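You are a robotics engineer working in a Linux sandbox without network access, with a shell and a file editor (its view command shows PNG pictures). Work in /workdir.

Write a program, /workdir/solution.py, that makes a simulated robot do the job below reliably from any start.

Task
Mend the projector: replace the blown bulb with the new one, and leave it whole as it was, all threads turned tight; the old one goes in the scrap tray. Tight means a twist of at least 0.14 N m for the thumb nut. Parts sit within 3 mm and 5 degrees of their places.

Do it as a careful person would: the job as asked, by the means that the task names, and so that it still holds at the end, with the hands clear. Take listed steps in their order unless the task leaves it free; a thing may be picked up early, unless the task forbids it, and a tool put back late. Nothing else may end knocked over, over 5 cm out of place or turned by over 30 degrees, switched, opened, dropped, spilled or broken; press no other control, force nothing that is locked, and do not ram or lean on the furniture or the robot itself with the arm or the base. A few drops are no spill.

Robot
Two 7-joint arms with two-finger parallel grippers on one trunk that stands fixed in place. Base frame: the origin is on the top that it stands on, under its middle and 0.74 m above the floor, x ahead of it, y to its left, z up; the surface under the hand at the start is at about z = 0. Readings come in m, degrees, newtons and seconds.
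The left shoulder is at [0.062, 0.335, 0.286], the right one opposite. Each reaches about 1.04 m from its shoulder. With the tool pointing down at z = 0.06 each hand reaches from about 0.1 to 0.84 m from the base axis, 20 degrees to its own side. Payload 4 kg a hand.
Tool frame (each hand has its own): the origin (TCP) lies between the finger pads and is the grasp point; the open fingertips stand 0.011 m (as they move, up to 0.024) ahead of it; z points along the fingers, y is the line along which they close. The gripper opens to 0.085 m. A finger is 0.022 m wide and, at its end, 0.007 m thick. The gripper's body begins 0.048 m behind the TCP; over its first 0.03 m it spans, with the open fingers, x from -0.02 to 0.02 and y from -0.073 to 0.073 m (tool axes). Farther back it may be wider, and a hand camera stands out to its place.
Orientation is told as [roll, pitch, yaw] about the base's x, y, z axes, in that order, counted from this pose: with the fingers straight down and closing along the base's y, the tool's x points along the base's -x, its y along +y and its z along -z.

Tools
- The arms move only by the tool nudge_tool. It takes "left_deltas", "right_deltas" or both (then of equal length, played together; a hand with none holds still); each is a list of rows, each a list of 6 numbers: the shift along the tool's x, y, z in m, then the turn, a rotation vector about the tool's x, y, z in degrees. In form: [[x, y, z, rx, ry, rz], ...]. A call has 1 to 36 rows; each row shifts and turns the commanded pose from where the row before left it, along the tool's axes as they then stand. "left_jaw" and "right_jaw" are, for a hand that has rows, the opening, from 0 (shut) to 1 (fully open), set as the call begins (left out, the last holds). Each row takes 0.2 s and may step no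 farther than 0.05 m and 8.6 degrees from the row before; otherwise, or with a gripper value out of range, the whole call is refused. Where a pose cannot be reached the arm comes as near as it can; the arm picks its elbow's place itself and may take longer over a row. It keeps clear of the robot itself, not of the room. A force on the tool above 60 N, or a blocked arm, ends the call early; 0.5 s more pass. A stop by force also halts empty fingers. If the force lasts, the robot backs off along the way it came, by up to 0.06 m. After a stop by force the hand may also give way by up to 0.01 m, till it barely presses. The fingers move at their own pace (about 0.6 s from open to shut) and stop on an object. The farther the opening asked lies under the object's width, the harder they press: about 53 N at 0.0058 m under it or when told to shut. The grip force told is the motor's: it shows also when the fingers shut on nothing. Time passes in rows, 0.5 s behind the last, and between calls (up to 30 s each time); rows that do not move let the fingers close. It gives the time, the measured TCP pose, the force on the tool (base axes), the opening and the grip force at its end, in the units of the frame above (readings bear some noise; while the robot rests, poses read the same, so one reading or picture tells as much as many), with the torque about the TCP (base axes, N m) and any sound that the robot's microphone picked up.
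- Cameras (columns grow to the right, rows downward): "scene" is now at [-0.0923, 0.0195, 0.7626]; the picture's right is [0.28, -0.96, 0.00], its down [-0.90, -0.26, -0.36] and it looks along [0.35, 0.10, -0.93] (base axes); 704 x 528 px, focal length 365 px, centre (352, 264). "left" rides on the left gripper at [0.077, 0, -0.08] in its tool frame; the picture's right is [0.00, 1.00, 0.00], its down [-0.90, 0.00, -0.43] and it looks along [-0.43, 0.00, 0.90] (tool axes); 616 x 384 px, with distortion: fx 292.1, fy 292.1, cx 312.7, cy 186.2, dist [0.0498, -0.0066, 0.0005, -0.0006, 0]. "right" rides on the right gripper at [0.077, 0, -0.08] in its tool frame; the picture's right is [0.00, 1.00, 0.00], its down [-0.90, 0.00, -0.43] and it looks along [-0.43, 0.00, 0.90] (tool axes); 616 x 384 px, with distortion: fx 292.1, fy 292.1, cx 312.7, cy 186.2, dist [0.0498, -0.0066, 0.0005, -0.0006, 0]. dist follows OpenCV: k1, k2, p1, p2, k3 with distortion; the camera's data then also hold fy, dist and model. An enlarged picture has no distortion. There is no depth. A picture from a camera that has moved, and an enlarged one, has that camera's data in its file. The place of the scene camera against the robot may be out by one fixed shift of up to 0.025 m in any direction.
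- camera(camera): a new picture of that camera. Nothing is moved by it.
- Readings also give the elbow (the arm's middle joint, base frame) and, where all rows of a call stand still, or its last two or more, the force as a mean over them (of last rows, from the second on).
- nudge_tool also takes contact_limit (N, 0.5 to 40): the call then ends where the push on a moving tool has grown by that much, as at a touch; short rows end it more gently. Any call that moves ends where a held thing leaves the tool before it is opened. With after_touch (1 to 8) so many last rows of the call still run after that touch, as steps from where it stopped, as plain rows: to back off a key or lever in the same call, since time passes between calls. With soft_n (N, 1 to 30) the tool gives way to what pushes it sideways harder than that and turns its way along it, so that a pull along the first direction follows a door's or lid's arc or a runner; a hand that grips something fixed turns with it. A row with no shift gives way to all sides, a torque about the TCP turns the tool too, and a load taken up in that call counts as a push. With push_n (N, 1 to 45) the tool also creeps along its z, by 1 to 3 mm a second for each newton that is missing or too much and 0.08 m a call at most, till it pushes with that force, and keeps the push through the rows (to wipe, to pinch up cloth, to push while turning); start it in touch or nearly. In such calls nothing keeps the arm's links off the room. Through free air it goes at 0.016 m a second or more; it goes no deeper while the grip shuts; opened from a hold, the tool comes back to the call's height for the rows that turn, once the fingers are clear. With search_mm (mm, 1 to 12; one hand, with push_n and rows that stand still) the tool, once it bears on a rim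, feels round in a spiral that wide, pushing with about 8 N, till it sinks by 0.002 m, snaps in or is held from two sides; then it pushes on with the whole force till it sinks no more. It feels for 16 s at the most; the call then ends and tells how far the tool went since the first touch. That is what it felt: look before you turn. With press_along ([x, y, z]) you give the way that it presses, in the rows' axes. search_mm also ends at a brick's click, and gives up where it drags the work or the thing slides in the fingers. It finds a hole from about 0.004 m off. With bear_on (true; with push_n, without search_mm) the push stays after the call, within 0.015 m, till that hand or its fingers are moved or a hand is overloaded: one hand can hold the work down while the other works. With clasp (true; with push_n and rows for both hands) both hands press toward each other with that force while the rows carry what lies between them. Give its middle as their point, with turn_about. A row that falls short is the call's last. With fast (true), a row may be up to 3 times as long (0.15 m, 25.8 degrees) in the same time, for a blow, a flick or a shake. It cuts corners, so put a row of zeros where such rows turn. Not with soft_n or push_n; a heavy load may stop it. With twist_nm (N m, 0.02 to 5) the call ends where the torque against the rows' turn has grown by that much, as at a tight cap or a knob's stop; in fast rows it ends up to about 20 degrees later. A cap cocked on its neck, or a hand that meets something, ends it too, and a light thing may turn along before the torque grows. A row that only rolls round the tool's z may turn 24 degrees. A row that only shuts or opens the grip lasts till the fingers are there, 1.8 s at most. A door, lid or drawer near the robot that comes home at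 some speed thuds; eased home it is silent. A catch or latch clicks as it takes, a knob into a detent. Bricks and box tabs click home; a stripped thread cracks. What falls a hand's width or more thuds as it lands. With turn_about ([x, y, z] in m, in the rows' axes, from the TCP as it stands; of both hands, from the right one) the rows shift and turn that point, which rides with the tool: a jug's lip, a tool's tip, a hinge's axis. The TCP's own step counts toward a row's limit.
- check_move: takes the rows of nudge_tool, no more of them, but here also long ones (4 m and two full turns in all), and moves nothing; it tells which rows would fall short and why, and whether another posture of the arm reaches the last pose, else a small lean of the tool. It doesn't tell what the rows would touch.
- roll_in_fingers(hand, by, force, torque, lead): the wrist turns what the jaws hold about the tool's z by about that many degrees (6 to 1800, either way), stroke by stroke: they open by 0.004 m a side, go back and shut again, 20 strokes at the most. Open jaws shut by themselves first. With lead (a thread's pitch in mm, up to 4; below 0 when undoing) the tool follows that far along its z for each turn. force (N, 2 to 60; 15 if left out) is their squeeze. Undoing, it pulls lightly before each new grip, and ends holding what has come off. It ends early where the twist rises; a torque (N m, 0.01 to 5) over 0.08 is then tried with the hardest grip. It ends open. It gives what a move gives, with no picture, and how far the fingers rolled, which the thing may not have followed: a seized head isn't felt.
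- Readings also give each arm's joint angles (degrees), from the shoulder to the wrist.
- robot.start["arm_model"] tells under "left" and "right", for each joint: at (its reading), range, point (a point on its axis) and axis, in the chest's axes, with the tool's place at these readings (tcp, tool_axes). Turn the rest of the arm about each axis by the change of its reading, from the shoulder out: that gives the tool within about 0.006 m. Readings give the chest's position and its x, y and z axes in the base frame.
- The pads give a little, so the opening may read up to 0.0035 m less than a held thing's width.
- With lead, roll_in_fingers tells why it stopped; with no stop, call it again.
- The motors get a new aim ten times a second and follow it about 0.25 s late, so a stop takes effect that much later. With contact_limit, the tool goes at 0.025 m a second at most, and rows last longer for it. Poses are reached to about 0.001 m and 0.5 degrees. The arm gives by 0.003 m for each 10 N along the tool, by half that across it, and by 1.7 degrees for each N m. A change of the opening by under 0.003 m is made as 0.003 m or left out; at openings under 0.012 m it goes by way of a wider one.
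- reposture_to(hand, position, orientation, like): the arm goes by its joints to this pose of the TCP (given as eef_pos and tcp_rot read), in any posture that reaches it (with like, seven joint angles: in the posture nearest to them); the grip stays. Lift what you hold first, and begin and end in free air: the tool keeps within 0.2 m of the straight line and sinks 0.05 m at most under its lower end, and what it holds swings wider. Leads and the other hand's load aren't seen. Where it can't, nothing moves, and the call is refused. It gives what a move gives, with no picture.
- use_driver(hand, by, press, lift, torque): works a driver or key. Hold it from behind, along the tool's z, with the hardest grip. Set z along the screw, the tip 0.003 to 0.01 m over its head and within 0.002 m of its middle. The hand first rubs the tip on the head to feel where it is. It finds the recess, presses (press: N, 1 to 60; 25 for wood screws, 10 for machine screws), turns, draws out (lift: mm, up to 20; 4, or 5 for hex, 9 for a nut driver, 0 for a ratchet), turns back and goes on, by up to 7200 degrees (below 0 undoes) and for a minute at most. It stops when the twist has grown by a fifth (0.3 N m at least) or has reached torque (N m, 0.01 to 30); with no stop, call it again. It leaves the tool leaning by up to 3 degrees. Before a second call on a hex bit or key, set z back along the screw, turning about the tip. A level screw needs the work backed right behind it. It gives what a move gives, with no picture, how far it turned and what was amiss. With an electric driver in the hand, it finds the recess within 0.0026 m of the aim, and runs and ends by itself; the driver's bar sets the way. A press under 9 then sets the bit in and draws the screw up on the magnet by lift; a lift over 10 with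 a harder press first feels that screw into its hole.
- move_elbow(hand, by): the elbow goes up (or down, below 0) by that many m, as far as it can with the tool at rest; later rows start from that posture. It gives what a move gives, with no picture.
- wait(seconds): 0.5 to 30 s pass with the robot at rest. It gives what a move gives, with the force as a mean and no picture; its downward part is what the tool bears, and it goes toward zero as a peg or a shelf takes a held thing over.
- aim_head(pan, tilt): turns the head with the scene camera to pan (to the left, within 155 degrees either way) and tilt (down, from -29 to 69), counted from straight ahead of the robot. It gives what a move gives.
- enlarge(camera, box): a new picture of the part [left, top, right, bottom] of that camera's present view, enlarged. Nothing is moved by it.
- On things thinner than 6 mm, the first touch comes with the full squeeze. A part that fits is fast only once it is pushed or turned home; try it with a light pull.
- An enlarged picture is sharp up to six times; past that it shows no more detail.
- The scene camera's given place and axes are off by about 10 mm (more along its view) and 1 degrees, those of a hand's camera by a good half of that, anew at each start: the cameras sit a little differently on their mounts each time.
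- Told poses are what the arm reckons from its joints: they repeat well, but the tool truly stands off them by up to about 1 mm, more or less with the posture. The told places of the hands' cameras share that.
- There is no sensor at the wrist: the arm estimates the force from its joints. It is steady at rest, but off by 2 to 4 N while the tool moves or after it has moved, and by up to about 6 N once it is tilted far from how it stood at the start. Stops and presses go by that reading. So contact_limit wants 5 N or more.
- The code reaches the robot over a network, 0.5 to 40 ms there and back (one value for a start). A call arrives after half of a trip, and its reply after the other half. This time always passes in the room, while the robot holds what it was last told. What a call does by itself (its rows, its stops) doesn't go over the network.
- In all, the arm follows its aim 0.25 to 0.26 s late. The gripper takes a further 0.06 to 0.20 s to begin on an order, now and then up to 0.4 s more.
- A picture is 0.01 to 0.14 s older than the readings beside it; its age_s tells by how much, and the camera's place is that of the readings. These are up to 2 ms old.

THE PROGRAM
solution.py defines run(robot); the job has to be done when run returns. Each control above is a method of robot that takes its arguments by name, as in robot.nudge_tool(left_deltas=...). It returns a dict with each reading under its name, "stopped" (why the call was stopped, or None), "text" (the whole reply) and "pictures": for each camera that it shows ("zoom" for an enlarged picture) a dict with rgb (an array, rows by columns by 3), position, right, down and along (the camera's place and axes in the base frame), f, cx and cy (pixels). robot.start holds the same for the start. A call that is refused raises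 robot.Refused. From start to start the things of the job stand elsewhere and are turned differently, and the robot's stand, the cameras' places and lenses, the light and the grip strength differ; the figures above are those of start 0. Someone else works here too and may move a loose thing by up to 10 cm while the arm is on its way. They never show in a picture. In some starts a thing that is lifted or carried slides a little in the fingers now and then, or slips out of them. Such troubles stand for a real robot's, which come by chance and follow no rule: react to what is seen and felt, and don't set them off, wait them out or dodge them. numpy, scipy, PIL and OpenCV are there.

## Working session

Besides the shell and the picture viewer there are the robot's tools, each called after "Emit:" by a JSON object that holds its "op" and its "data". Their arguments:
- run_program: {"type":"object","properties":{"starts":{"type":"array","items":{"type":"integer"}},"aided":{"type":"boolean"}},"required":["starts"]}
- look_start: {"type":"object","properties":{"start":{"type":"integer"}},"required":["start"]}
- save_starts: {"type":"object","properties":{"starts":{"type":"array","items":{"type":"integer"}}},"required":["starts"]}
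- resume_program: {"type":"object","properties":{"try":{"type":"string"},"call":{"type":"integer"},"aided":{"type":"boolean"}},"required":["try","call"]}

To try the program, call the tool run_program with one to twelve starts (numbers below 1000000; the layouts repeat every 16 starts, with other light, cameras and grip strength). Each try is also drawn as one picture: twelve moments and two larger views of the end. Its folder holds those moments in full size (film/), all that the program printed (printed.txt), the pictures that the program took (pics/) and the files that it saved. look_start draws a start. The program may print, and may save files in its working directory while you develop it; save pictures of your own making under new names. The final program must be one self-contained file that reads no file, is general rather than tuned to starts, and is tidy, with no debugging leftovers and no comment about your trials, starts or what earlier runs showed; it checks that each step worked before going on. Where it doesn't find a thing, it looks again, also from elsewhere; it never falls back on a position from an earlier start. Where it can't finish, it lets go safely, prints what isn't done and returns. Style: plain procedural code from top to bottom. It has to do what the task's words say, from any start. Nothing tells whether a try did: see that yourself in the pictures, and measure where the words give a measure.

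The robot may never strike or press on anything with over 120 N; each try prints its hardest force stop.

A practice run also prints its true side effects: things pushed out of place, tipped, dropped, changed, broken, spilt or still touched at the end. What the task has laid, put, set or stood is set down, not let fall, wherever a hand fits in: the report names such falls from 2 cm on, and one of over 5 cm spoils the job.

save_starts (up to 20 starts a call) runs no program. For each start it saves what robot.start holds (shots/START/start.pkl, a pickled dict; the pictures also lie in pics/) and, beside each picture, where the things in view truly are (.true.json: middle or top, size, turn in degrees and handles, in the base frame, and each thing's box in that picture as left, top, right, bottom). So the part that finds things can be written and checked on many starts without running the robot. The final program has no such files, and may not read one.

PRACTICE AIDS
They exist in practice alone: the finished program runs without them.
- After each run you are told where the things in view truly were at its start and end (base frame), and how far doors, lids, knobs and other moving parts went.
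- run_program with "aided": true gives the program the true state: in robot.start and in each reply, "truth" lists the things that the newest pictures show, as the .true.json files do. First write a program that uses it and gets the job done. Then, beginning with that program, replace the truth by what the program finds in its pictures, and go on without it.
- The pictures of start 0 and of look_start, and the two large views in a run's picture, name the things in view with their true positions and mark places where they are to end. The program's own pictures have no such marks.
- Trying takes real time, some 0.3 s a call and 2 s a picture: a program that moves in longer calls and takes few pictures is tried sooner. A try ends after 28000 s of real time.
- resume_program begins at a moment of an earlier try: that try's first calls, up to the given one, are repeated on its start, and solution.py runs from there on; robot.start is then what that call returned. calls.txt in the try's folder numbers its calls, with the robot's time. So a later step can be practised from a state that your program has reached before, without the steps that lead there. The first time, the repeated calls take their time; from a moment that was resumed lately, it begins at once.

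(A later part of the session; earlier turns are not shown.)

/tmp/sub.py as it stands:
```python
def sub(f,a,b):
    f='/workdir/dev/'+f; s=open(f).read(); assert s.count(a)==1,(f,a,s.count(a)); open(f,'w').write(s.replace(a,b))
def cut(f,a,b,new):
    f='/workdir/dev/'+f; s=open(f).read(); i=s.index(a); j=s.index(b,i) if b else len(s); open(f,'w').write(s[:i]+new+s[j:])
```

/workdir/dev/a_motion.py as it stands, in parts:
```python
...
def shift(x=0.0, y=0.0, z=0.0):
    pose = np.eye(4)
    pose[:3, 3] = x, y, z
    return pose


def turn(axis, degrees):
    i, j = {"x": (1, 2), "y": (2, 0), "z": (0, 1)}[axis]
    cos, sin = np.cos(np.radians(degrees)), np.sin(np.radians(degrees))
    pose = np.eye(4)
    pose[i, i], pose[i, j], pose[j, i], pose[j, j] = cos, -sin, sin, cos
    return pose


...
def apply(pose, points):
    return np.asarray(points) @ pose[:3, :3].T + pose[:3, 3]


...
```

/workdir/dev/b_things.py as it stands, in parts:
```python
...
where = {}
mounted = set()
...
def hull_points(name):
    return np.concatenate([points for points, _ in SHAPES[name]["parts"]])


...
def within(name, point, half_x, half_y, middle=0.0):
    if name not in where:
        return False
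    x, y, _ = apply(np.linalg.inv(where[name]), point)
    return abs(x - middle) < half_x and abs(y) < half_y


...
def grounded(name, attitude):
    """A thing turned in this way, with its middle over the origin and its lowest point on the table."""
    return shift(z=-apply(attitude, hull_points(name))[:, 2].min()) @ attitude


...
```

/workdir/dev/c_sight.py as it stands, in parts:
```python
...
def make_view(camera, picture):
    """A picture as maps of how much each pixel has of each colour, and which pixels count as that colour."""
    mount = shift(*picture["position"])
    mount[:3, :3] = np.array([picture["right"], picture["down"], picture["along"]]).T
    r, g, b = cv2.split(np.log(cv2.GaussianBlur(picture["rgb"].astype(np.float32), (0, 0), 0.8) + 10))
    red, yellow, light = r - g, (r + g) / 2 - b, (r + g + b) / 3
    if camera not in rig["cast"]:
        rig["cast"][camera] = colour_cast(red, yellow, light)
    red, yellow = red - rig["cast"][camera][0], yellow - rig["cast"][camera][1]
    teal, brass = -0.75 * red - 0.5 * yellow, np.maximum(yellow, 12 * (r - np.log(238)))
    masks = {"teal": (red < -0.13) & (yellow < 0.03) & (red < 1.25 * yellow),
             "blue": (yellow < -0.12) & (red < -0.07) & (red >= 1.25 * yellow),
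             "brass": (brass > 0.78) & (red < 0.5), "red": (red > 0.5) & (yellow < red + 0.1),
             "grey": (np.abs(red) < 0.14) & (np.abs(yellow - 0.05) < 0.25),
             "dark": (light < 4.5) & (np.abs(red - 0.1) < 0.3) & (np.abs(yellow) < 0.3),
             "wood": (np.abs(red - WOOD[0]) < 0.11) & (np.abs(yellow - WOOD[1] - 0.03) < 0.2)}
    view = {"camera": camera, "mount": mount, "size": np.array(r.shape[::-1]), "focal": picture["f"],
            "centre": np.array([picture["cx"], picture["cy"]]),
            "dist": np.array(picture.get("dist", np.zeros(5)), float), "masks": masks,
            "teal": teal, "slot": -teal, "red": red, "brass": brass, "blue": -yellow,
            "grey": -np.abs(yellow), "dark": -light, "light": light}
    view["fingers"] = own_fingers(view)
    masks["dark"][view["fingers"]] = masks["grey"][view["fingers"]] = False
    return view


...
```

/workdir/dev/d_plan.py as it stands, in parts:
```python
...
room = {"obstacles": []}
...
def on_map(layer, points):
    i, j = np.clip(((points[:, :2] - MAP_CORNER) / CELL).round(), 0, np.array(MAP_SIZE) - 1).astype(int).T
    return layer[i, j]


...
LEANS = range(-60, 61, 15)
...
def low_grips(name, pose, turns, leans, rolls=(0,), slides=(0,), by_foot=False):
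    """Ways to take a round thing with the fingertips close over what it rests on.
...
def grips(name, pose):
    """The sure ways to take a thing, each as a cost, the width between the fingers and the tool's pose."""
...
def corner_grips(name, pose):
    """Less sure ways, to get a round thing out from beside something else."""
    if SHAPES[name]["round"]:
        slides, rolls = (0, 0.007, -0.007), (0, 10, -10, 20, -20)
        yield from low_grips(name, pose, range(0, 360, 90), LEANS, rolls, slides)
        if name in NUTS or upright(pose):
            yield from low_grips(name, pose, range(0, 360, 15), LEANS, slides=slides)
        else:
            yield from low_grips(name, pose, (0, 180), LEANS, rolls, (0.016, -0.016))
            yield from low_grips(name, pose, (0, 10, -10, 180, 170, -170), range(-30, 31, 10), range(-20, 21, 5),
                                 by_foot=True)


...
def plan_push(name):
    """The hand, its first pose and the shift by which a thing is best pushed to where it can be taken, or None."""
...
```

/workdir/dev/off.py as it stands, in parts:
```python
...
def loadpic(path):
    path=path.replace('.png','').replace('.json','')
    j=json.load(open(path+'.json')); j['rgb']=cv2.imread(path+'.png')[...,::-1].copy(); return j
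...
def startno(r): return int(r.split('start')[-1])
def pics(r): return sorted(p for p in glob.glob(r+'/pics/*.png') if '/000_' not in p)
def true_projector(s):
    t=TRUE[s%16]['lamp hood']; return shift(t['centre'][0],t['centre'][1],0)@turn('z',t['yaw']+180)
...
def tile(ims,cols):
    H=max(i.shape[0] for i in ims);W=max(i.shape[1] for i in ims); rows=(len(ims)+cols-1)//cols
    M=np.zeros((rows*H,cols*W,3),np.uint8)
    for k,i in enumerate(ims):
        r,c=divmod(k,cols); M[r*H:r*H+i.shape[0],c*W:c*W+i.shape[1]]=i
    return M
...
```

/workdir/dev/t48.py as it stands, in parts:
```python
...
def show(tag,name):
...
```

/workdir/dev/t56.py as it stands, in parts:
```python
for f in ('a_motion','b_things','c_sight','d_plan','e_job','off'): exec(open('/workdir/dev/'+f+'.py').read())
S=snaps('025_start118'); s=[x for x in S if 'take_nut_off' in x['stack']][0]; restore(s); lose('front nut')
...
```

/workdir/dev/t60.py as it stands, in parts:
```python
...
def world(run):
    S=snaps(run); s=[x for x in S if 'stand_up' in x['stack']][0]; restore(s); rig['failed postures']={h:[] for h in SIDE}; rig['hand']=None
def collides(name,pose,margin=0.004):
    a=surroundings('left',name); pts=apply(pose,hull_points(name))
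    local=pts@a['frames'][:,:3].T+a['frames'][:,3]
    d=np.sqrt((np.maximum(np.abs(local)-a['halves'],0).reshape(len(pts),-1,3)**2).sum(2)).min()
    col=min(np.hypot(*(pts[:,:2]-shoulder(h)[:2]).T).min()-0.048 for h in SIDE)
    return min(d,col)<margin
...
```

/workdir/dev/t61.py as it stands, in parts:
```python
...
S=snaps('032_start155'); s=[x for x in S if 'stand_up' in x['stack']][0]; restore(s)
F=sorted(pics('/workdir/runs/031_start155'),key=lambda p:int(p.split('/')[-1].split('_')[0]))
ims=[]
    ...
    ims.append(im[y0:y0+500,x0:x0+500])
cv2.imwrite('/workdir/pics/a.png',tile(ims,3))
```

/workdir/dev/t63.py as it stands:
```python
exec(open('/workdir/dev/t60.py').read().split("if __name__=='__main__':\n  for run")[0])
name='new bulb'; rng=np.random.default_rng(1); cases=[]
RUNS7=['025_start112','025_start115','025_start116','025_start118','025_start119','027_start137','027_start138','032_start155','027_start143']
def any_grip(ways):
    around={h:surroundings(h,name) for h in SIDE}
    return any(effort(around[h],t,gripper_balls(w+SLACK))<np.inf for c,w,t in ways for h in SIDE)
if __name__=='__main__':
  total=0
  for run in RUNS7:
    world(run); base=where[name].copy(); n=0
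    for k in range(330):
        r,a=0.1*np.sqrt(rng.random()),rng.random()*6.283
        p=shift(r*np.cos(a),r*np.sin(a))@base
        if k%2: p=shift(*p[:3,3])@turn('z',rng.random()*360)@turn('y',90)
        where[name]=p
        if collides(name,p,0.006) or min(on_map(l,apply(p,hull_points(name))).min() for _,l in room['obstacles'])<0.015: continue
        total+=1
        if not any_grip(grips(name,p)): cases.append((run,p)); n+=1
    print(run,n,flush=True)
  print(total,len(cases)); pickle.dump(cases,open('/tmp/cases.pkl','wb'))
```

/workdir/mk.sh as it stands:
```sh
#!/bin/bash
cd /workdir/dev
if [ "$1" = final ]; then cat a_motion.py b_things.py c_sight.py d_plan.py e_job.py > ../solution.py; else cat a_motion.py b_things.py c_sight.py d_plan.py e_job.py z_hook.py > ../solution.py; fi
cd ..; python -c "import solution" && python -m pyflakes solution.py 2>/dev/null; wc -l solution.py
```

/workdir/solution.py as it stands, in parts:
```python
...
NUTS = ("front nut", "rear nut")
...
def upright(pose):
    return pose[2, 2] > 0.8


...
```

```bash
cd /workdir && cat > dev/t66.py <<'E'
exec(open('/workdir/dev/t63.py').read().split("if __name__=='__main__':\n  total")[0])
name='front nut'; R=[]; total=0; rng=np.random.default_rng(int(sys.argv[1]))
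ALL=['025_start112','025_start113','025_start114','025_start115','025_start116','025_start117','025_start118','025_start119','027_start136','027_start137','027_start138','032_start155','027_start140','027_start141','027_start142','027_start143']
V={'roll':lambda p:low_grips(name,p,range(0,360,15),(-30,-15,0,15,30),(10,-10,20,-20),(0,.007,-.007)),
   'fine':lambda p:low_grips(name,p,range(0,360,15),range(-50,51,10),(0,5,-5),(0,.007,-.007))}
for run in ALL[int(sys.argv[1])::2]:
    world(run); mounted.discard(name); where.pop('new bulb'); P=where['projector']; n=0
    while n<40:
        q=apply(P,[rng.uniform(-.2,.25),rng.uniform(-.17,.17),0])
        if within('projector',q,.118,.075,.0235): continue
        p=shift(*q[:2])@turn('z',rng.random()*360)@grounded(name,turn('y',rng.choice([0,180,180,45,90])))
        where[name]=p
        if collides(name,p,0.0005) or min(on_map(l,apply(p,hull_points(name))).min() for _,l in room['obstacles'])<0.015: continue
        n+=1; total+=1
        if any_grip(grips(name,p)) or any_grip(corner_grips(name,p)): continue
        r={k:any_grip(f(p)) for k,f in V.items()}; r['push']=plan_push(name) is not None
        print(run[4:],p[:2,3].round(3),apply(np.linalg.inv(P),p[:3,3])[:2].round(3),'%.1f'%p[2,2],' '.join(k for k in r if r[k]) or 'NONE',flush=True)
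print(total)
E
export OMP_NUM_THREADS=1; (timeout 560 python dev/t66.py 0 > /tmp/a0 & timeout 560 python dev/t66.py 1 > /tmp/a1; wait); cat /tmp/a0 /tmp/a1 | awk '{s=""; for(i=1;i<=NF;i++) if($i ~ /^(roll|fine|push|NONE)$/) s=s" "$i; c[s]++} END{for(k in c) print c[k],k}'; tail -qn1 /tmp/a0 /tmp/a1; cat /tmp/a0 /tmp/a1 | grep -v push | head -50
```

```text
2 
83  NONE
6  fine
6  roll
3  roll fine push
5  fine push
5  push
9  roll fine
320
320
start112 [0.137 0.153] [0.188 0.014] -1.0 NONE
start112 [ 0.275 -0.061] [-0.025 -0.124] 0.7 NONE
start112 [0.292 0.044] [ 0.08  -0.141] -1.0 NONE
start112 [ 0.269 -0.085] [-0.049 -0.119] 0.0 NONE
start112 [0.253 0.066] [ 0.102 -0.102] -1.0 NONE
start112 [ 0.285 -0.072] [-0.036 -0.134] 0.7 NONE
start112 [ 0.242 -0.02 ] [ 0.016 -0.091] 1.0 NONE
start112 [0.108 0.133] [0.168 0.043] 0.7 NONE
start112 [0.264 0.086] [ 0.122 -0.113] 0.7 NONE
start112 [0.13  0.174] [0.21  0.021] 0.7 roll fine
start112 [ 0.257 -0.092] [-0.056 -0.106] -1.0 NONE
start114 [0.114 0.295] [-0.161 -0.036] 0.7 roll
start114 [0.004 0.277] [-0.143 -0.145] 0.0 roll fine
start114 [ 0.143 -0.026] [ 0.16  -0.006] -1.0 NONE
start114 [ 0.11  -0.041] [ 0.176 -0.04 ] 0.7 NONE
start114 [ 0.089 -0.025] [ 0.16 -0.06] 0.7 NONE
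start114 [0.118 0.284] [-0.149 -0.032] -1.0 NONE
start114 [0.141 0.302] [-0.167 -0.008] 0.7 roll
start114 [ 0.161 -0.037] [0.172 0.011] -1.0 NONE
start114 [0.023 0.07 ] [ 0.065 -0.127] -1.0 fine
start114 [0.055 0.084] [ 0.051 -0.094] -1.0 NONE
start114 [0.086 0.273] [-0.139 -0.064] 1.0 NONE
start114 [0.045 0.074] [ 0.061 -0.105] 0.0 roll
start116 [0.156 0.144] [ 0.179 -0.005] 0.7 NONE
start118 [0.116 0.159] [0.195 0.035] -1.0 NONE
start118 [0.208 0.123] [ 0.158 -0.057] 1.0 NONE
start118 [0.099 0.148] [0.183 0.051] -1.0 NONE
start118 [ 0.254 -0.01 ] [ 0.025 -0.102] -1.0 NONE
start118 [0.162 0.12 ] [ 0.156 -0.012] 1.0 NONE
start118 [0.063 0.074] [0.11  0.088] 1.0 NONE
start136 [ 0.224 -0.012] [0.197 0.026] 1.0 NONE
start136 [0.247 0.015] [0.171 0.049] -1.0 NONE
start136 [0.225 0.006] [0.179 0.026] 0.0 NONE
start136 [0.033 0.091] [ 0.095 -0.165] 0.0 roll fine
start136 [0.22  0.016] [0.169 0.022] -1.0 NONE
start136 [0.088 0.097] [ 0.089 -0.111] -1.0 roll
start136 [0.055 0.263] [-0.076 -0.145] 0.7 NONE
start138 [ 0.18  -0.023] [ 0.158 -0.02 ] -1.0 NONE
start138 [ 0.164 -0.026] [ 0.16  -0.035] 0.0 NONE
start138 [0.08  0.064] [ 0.071 -0.12 ] 1.0 roll
start138 [ 0.165 -0.039] [ 0.174 -0.035] -1.0 NONE
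start138 [ 0.189 -0.04 ] [ 0.174 -0.01 ] 0.7 NONE
start138 [ 0.139 -0.028] [ 0.162 -0.06 ] 0.0 NONE
start138 [ 0.14  -0.041] [ 0.176 -0.06 ] 1.0 NONE
start140 [0.207 0.162] [ 0.197 -0.056] 1.0 NONE
start140 [0.12  0.171] [0.206 0.031] 0.0 fine
start140 [ 0.058 -0.048] [-0.013  0.092] 0.7 NONE
start140 [0.267 0.029] [ 0.064 -0.116] 0.0 roll fine
start142 [ 0.14  -0.021] [ 0.156 -0.01 ] 0.0 NONE
start142 [-0.013  0.311] [-0.176 -0.162] -1.0 NONE
```

```bash
cd /workdir && python - <<'E'
exec(open('/tmp/sub.py').read())
sub('d_plan.py','''        yield from low_grips(name, pose, range(0, 360, 90), LEANS, rolls, slides)
        if name in NUTS or upright(pose):
            yield from low_grips(name, pose, range(0, 360, 15), LEANS, slides=slides)
        else:
''','''        if name in NUTS or upright(pose):
            yield from low_grips(name, pose, range(0, 360, 15), LEANS, rolls, slides)
        else:
            yield from low_grips(name, pose, range(0, 360, 90), LEANS, rolls, slides)
''')
E
./mk.sh final && diff /tmp/final_v2.py solution.py; cp solution.py /tmp/final_v3.py; md5sum solution.py; cp -r dev dev_bak7
cat > dev/t67.py <<'E'
exec(open('/workdir/dev/t63.py').read().split("if __name__=='__main__':\n  total")[0])
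name='front nut'; world('025_start114'); mounted.discard(name)
for xy,t in (((0.114,0.295),45),((0.045,0.074),90),((0.143,-0.026),180)):
    where[name]=shift(*xy)@grounded(name,turn('y',t)); show('n',name)
E
python dev/t67.py
```

```text
1962 solution.py
291c291
< BULB = {"width": 0.025, "pinch": 0.011, "waist": 0.007, "round": True}
---
> BULB = {"width": 0.025, "pinch": 0.011, "waist": 0.007, "foot": (0.02, -0.024), "round": True}
325c325,327
< MAST_BLOCKS = np.array([[(-0.055, 0.055), (-0.055, 0.055), (0, 0.06)], [(-0.1, 0.072), (-0.03, 0.03), (0, 0.115)]])
---
> MAST_BLOCKS = np.array([
>     [(-0.046, 0.046), (-0.046, 0.046), (0, 0.06)], [(-0.028, 0.028), (-0.054, 0.054), (0, 0.06)],
>     [(-0.1, 0.072), (-0.03, 0.03), (0, 0.115)]])
1015c1017
< def low_grips(name, pose, turns, leans, rolls=(0,), slides=(0,)):
---
> def low_grips(name, pose, turns, leans, rolls=(0,), slides=(0,), by_foot=False):
1024c1026,1028
<         if not endways and steepness < 0.8:
---
>         if by_foot:
>             width, along = shape["foot"]
>         elif not endways and steepness < 0.8:
1056d1059
<         yield from low_grips(name, pose, range(0, 360, 90), LEANS, rolls, slides)
1058c1061
<             yield from low_grips(name, pose, range(0, 360, 15), LEANS, slides=slides)
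---
>             yield from low_grips(name, pose, range(0, 360, 15), LEANS, rolls, slides)
1059a1063
>             yield from low_grips(name, pose, range(0, 360, 90), LEANS, rolls, slides)
1060a1065,1066
>             yield from low_grips(name, pose, (0, 10, -10, 180, 170, -170), range(-30, 31, 10), range(-20, 21, 5),
>                                  by_foot=True)
9887e0069423d52605b1e1a17cd50886  solution.py
n front nut [0.114  0.295  0.0105] GRIP right 0.0218 9s
n front nut [0.045 0.074 0.011] GRIP right 0.0218 7s
n front nut [ 0.143  -0.026   0.0075] PUSH None 6s + 8s
```

Emit:
{"op": "run_program", "data": {"starts": [161,162,163,164,165,166,167,168,169,170,171,172]}}

```text
start 161: the program ran to its end; ended at 1266 s after 601 calls; force stops 0; side effects: none; picture: runs/034_start161/film.png
truly, at the start (base frame, m): lamp hood middle [0.15, 0.135, 0.113], turned 90.0 degrees; new bulb middle [0.283, 0.121, 0.013], turned -54.0 degrees; thumb nut middle [0.17, 0.09, 0.155], turned 90.0 degrees; thumb nut middle [0.13, 0.18, 0.155], turned 90.0 degrees; proj scrap top [0.161, -0.178, 0.004], turned 95.0 degrees; slide projector middle [0.15, 0.086, 0.08], turned 90.0 degrees; scrap tray middle [0.161, -0.178, 0.014], turned 95.0 degrees
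truly, at the end (base frame, m): lamp hood middle [0.15, 0.135, 0.113], turned 90.0 degrees; new bulb middle [0.15, 0.143, 0.108], turned -134.0 degrees; thumb nut middle [0.17, 0.09, 0.155], turned 81.0 degrees; thumb nut middle [0.13, 0.18, 0.155], turned 1.0 degrees; blown bulb middle [0.176, -0.171, 0.017], turned -70.0 degrees; proj scrap top [0.161, -0.178, 0.004], turned 95.0 degrees
The projector is mended.

start 162: the program ran to its end; ended at 1262 s after 590 calls; force stops 0; side effects: none; picture: runs/034_start162/film.png
truly, at the start (base frame, m): lamp hood middle [0.15, 0.135, 0.113], turned 90.0 degrees; new bulb middle [0.3, 0.177, 0.013], turned 114.0 degrees; thumb nut middle [0.17, 0.09, 0.155], turned 90.0 degrees; thumb nut middle [0.13, 0.18, 0.155], turned 90.0 degrees; proj scrap top [0.064, -0.166, 0.004], turned 99.0 degrees; slide projector middle [0.15, 0.086, 0.08], turned 90.0 degrees; bulb holder middle [0.16, 0.345, 0.009], turned 90.0 degrees
truly, at the end (base frame, m): lamp hood middle [0.15, 0.136, 0.113], turned 91.0 degrees; new bulb middle [0.15, 0.143, 0.108], turned -9.0 degrees; thumb nut middle [0.17, 0.09, 0.155], turned -11.0 degrees; thumb nut middle [0.13, 0.18, 0.155], turned 9.0 degrees; blown bulb middle [0.079, -0.166, 0.017], turned 91.0 degrees; proj scrap top [0.064, -0.166, 0.004], turned 99.0 degrees
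The projector is mended.

start 163: the program ran to its end; ended at 1474 s after 629 calls; force stops 0; side effects: none; picture: runs/034_start163/film.png
truly, at the start (base frame, m): lamp hood middle [0.15, -0.035, 0.113], turned -90.0 degrees; new bulb middle [0.234, -0.215, 0.013], turned -104.0 degrees; thumb nut middle [0.13, 0.01, 0.155], turned -90.0 degrees; thumb nut middle [0.17, -0.08, 0.155], turned -90.0 degrees; proj scrap top [0.276, 0.303, 0.004], turned -79.0 degrees; leaflet middle [0.431, -0.133, 0.133], turned -103.0 degrees; slide projector middle [0.15, 0.014, 0.08], turned -90.0 degrees
truly, at the end (base frame, m): lamp hood middle [0.151, -0.036, 0.113], turned -90.0 degrees; thumb nut middle [0.13, 0.01, 0.155], turned -96.0 degrees; thumb nut middle [0.17, -0.08, 0.155], turned -87.0 degrees; blown bulb middle [0.275, 0.284, 0.017], turned 171.0 degrees; proj scrap top [0.276, 0.303, 0.004], turned -79.0 degrees
Trouble: the fingers closed to 0.0 mm on the rear nut
The projector is mended.

start 164: the program ran to its end; ended at 1341 s after 568 calls; force stops 0; side effects: none; picture: runs/034_start164/film.png
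truly, at the start (base frame, m): lamp hood middle [0.15, -0.035, 0.113], turned -90.0 degrees; new bulb middle [0.004, -0.144, 0.013], turned 100.0 degrees; thumb nut middle [0.13, 0.01, 0.155], turned -90.0 degrees; thumb nut middle [0.17, -0.08, 0.155], turned -90.0 degrees; proj scrap top [0.211, 0.302, 0.004], turned -66.0 degrees; leaflet middle [0.482, -0.09, 0.133], turned -109.0 degrees; slide projector middle [0.15, 0.014, 0.08], turned -90.0 degrees; scrap tray middle [0.211, 0.302, 0.014], turned -66.0 degrees
truly, at the end (base frame, m): lamp hood middle [0.151, -0.034, 0.113], turned -90.0 degrees; new bulb middle [0.15, -0.043, 0.108], turned 105.0 degrees; thumb nut middle [0.13, 0.01, 0.155], turned -11.0 degrees; thumb nut middle [0.17, -0.08, 0.155], turned 151.0 degrees; blown bulb middle [0.218, 0.284, 0.017], turned 30.0 degrees; proj scrap top [0.211, 0.302, 0.004], turned -66.0 degrees
The projector is mended.

start 165: the program ran to its end; ended at 1303 s after 610 calls; force stops 0; side effects: none; picture: runs/034_start165/film.png
truly, at the start (base frame, m): lamp hood middle [0.15, 0.135, 0.113], turned 90.0 degrees; new bulb middle [0.229, 0.41, 0.013], turned 51.0 degrees; thumb nut middle [0.17, 0.09, 0.155], turned 90.0 degrees; thumb nut middle [0.13, 0.18, 0.155], turned 90.0 degrees; proj scrap top [0.214, -0.193, 0.004], turned 82.0 degrees; slide projector middle [0.15, 0.086, 0.08], turned 90.0 degrees; scrap tray middle [0.214, -0.193, 0.014], turned 82.0 degrees
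truly, at the end (base frame, m): lamp hood middle [0.151, 0.135, 0.113], turned 90.0 degrees; new bulb middle [0.15, 0.143, 0.108], turned -15.0 degrees; thumb nut middle [0.17, 0.09, 0.155], turned 148.0 degrees; thumb nut middle [0.13, 0.18, 0.155], turned 10.0 degrees; blown bulb middle [0.222, -0.176, 0.017], turned -30.0 degrees; proj scrap top [0.214, -0.193, 0.004], turned 82.0 degrees
The projector is mended.

start 166: the program ran to its end; ended at 1427 s after 626 calls; force stops 0; side effects: none; picture: runs/034_start166/film.png
truly, at the start (base frame, m): lamp hood middle [0.15, -0.035, 0.113], turned -90.0 degrees; new bulb middle [0.273, -0.112, 0.013], turned 177.0 degrees; thumb nut middle [0.13, 0.01, 0.155], turned -90.0 degrees; thumb nut middle [0.17, -0.08, 0.155], turned -90.0 degrees; proj scrap top [0.307, 0.287, 0.004], turned -82.0 degrees; leaflet middle [0.475, -0.151, 0.133], turned -79.0 degrees; scrap tray middle [0.307, 0.287, 0.014], turned -82.0 degrees
truly, at the end (base frame, m): lamp hood middle [0.15, -0.036, 0.113], turned -91.0 degrees; thumb nut middle [0.13, 0.01, 0.155], turned 61.0 degrees; thumb nut middle [0.17, -0.08, 0.155], turned 111.0 degrees; blown bulb middle [0.298, 0.271, 0.017], turned 154.0 degrees; proj scrap top [0.307, 0.287, 0.004], turned -82.0 degrees
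Trouble: it found no way there; nothing moved
Trouble: the left hand stopped: stopped (left hand): the held thing left the tool; the commanded pose is now the measured one
The projector is mended.

start 167: the program ran to its end; ended at 1208 s after 548 calls; force stops 0; side effects: none; picture: runs/034_start167/film.png
truly, at the start (base frame, m): lamp hood middle [0.2, -0.015, 0.113], turned 90.0 degrees; new bulb middle [0.109, 0.146, 0.013], turned 90.0 degrees; thumb nut middle [0.22, -0.06, 0.155], turned 90.0 degrees; thumb nut middle [0.18, 0.03, 0.155], turned 90.0 degrees; proj scrap top [0.272, -0.321, 0.004], turned 96.0 degrees; scrap tray middle [0.272, -0.321, 0.014], turned 96.0 degrees; slide projector middle [0.2, -0.064, 0.08], turned 90.0 degrees; bulb holder middle [0.21, 0.195, 0.009], turned 90.0 degrees
truly, at the end (base frame, m): lamp hood middle [0.2, -0.015, 0.113], turned 90.0 degrees; new bulb middle [0.2, -0.007, 0.108], turned -54.0 degrees; thumb nut middle [0.22, -0.06, 0.155], turned 137.0 degrees; thumb nut middle [0.18, 0.03, 0.155], turned 129.0 degrees; blown bulb middle [0.284, -0.312, 0.017], turned -47.0 degrees; proj scrap top [0.272, -0.321, 0.004], turned 96.0 degrees
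The projector is mended.

start 168: the program ran to its end; ended at 1202 s after 579 calls; force stops 0; side effects: none; picture: runs/034_start168/film.png
truly, at the start (base frame, m): lamp hood middle [0.2, 0.185, 0.113], turned 90.0 degrees; new bulb middle [0.319, 0.08, 0.013], turned -147.0 degrees; thumb nut middle [0.22, 0.14, 0.155], turned 90.0 degrees; thumb nut middle [0.18, 0.23, 0.155], turned 90.0 degrees; proj scrap top [0.23, -0.156, 0.004], turned 116.0 degrees; slide projector middle [0.2, 0.136, 0.08], turned 90.0 degrees
truly, at the end (base frame, m): lamp hood middle [0.2, 0.185, 0.113], turned 90.0 degrees; new bulb middle [0.2, 0.193, 0.108], turned 51.0 degrees; thumb nut middle [0.22, 0.14, 0.155], turned 111.0 degrees; thumb nut middle [0.18, 0.23, 0.155], turned 65.0 degrees; blown bulb middle [0.239, -0.142, 0.017], turned -50.0 degrees; proj scrap top [0.23, -0.156, 0.004], turned 116.0 degrees
The projector is mended.

start 169: the program ran to its end; ended at 1261 s after 597 calls; force stops 0; side effects: none; picture: runs/034_start169/film.png
truly, at the start (base frame, m): lamp hood middle [0.2, 0.185, 0.113], turned 90.0 degrees; new bulb middle [0.29, 0.315, 0.013], turned -13.0 degrees; thumb nut middle [0.22, 0.14, 0.155], turned 90.0 degrees; thumb nut middle [0.18, 0.23, 0.155], turned 90.0 degrees; proj scrap top [0.272, -0.173, 0.004], turned 87.0 degrees; slide projector middle [0.2, 0.136, 0.08], turned 90.0 degrees; scrap tray middle [0.272, -0.173, 0.014], turned 87.0 degrees; bulb holder middle [0.21, 0.395, 0.009], turned 90.0 degrees
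truly, at the end (base frame, m): lamp hood middle [0.2, 0.185, 0.113], turned 90.0 degrees; new bulb middle [0.2, 0.193, 0.108], turned -170.0 degrees; thumb nut middle [0.22, 0.14, 0.155], turned 33.0 degrees; thumb nut middle [0.179, 0.23, 0.155], turned 103.0 degrees; blown bulb middle [0.289, -0.164, 0.017], turned 130.0 degrees; proj scrap top [0.272, -0.173, 0.004], turned 87.0 degrees
The projector is mended.

start 170: the program ran to its end; ended at 1357 s after 618 calls; force stops 0; side effects: none; picture: runs/034_start170/film.png
truly, at the start (base frame, m): lamp hood middle [0.2, 0.135, 0.113], turned 90.0 degrees; new bulb middle [0.071, 0.206, 0.013], turned -44.0 degrees; thumb nut middle [0.22, 0.09, 0.155], turned 90.0 degrees; thumb nut middle [0.18, 0.18, 0.155], turned 90.0 degrees; proj scrap top [0.125, -0.179, 0.004], turned 117.0 degrees; bulb holder middle [0.21, 0.345, 0.009], turned 90.0 degrees; slide projector middle [0.2, 0.086, 0.08], turned 90.0 degrees
truly, at the end (base frame, m): lamp hood middle [0.2, 0.134, 0.113], turned 91.0 degrees; thumb nut middle [0.22, 0.09, 0.155], turned 56.0 degrees; thumb nut middle [0.18, 0.18, 0.155], turned 72.0 degrees; blown bulb middle [0.138, -0.175, 0.017], turned 110.0 degrees; proj scrap top [0.125, -0.179, 0.004], turned 117.0 degrees
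Trouble: the right hand stopped: stopped in row 6 (right hand): the held thing left the tool; the commanded pose is now the measured one
The projector is mended.

start 171: the program ran to its end; ended at 1342 s after 608 calls; force stops 0; side effects: none; picture: runs/034_start171/film.png
truly, at the start (base frame, m): lamp hood middle [0.15, 0.135, 0.113], turned 90.0 degrees; new bulb middle [0.019, 0.174, 0.013], turned 103.0 degrees; thumb nut middle [0.17, 0.09, 0.155], turned 90.0 degrees; thumb nut middle [0.13, 0.18, 0.155], turned 90.0 degrees; proj scrap top [0.085, -0.185, 0.004], turned 96.0 degrees; slide projector middle [0.15, 0.086, 0.08], turned 90.0 degrees; bulb holder middle [0.16, 0.345, 0.009], turned 90.0 degrees
truly, at the end (base frame, m): lamp hood middle [0.151, 0.136, 0.113], turned 90.0 degrees; new bulb middle [0.15, 0.143, 0.108], turned 55.0 degrees; thumb nut middle [0.17, 0.09, 0.155], turned 112.0 degrees; thumb nut middle [0.13, 0.18, 0.155], turned 17.0 degrees; blown bulb middle [0.099, -0.179, 0.017], turned -70.0 degrees; proj scrap top [0.085, -0.185, 0.004], turned 96.0 degrees
The projector is mended.

start 172: the program ran to its end; ended at 1267 s after 565 calls; force stops 0; side effects: none; picture: runs/034_start172/film.png
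truly, at the start (base frame, m): lamp hood middle [0.15, -0.035, 0.113], turned -90.0 degrees; new bulb middle [0.126, -0.183, 0.013], turned 13.0 degrees; thumb nut middle [0.13, 0.01, 0.155], turned -90.0 degrees; thumb nut middle [0.17, -0.08, 0.155], turned -90.0 degrees; proj scrap top [0.202, 0.254, 0.004], turned -93.0 degrees; leaflet middle [0.47, 0.09, 0.133], turned -86.0 degrees; slide projector middle [0.15, 0.014, 0.08], turned -90.0 degrees; scrap tray middle [0.202, 0.254, 0.014], turned -93.0 degrees; bulb holder middle [0.14, -0.245, 0.009], turned -90.0 degrees
truly, at the end (base frame, m): lamp hood middle [0.149, -0.035, 0.113], turned -90.0 degrees; new bulb middle [0.149, -0.043, 0.108], turned -76.0 degrees; thumb nut middle [0.13, 0.01, 0.155], turned 26.0 degrees; thumb nut middle [0.169, -0.08, 0.155], turned -139.0 degrees; blown bulb middle [0.214, 0.245, 0.017], turned 50.0 degrees; proj scrap top [0.202, 0.254, 0.004], turned -93.0 degrees
The projector is mended.
```

```bash
cd /workdir && cat > dev/t68.py <<'E'
for f in ('a_motion','b_things','c_sight','d_plan','e_job','off'): exec(open('/workdir/dev/'+f+'.py').read())
ims=[]
for run in sys.argv[1:]:
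    r='/workdir/runs/'+run; P=true_projector(startno(r)); tip=apply(P,[-0.008,0,0.135]); best=[]
    for p in pics(r):
        if 'zoom' in p or 'scene' in p: continue
        j=loadpic(p); d=tip-np.array(j['position']); z=d@j['along']
        if not 0.08<z<0.3: continue
        u=int(j['cx']+j['f']*(d@j['right'])/z); v=int(j['cy']+j['f']*(d@j['down'])/z)
        if not(30<u<586 and 30<v<354): continue
        c=j['rgb'][v-6:v+7,u-6:u+7].reshape(-1,3).astype(float); blue=np.mean((c[:,2]>1.35*c[:,1])&(c[:,2]>1.7*c[:,0]))
        if blue>0.2: best.append((p,j))
    if not best: print(run,'no picture with a blue tip at the socket'); continue
    p,j=best[-1]; im=j['rgb'][...,::-1].copy(); cv2.putText(im,run+' '+p.split('/')[-1],(5,18),0,0.55,(0,255,0),1); ims.append(im); print(run,len(best),p.split('/')[-1])
cv2.imwrite('/workdir/pics/a.png',tile(ims,3))
E
python dev/t68.py 034_start163 034_start166 034_start170
```

```text
034_start163 3 375_left.png
034_start166 4 416_right.png
034_start170 4 360_right.png
```

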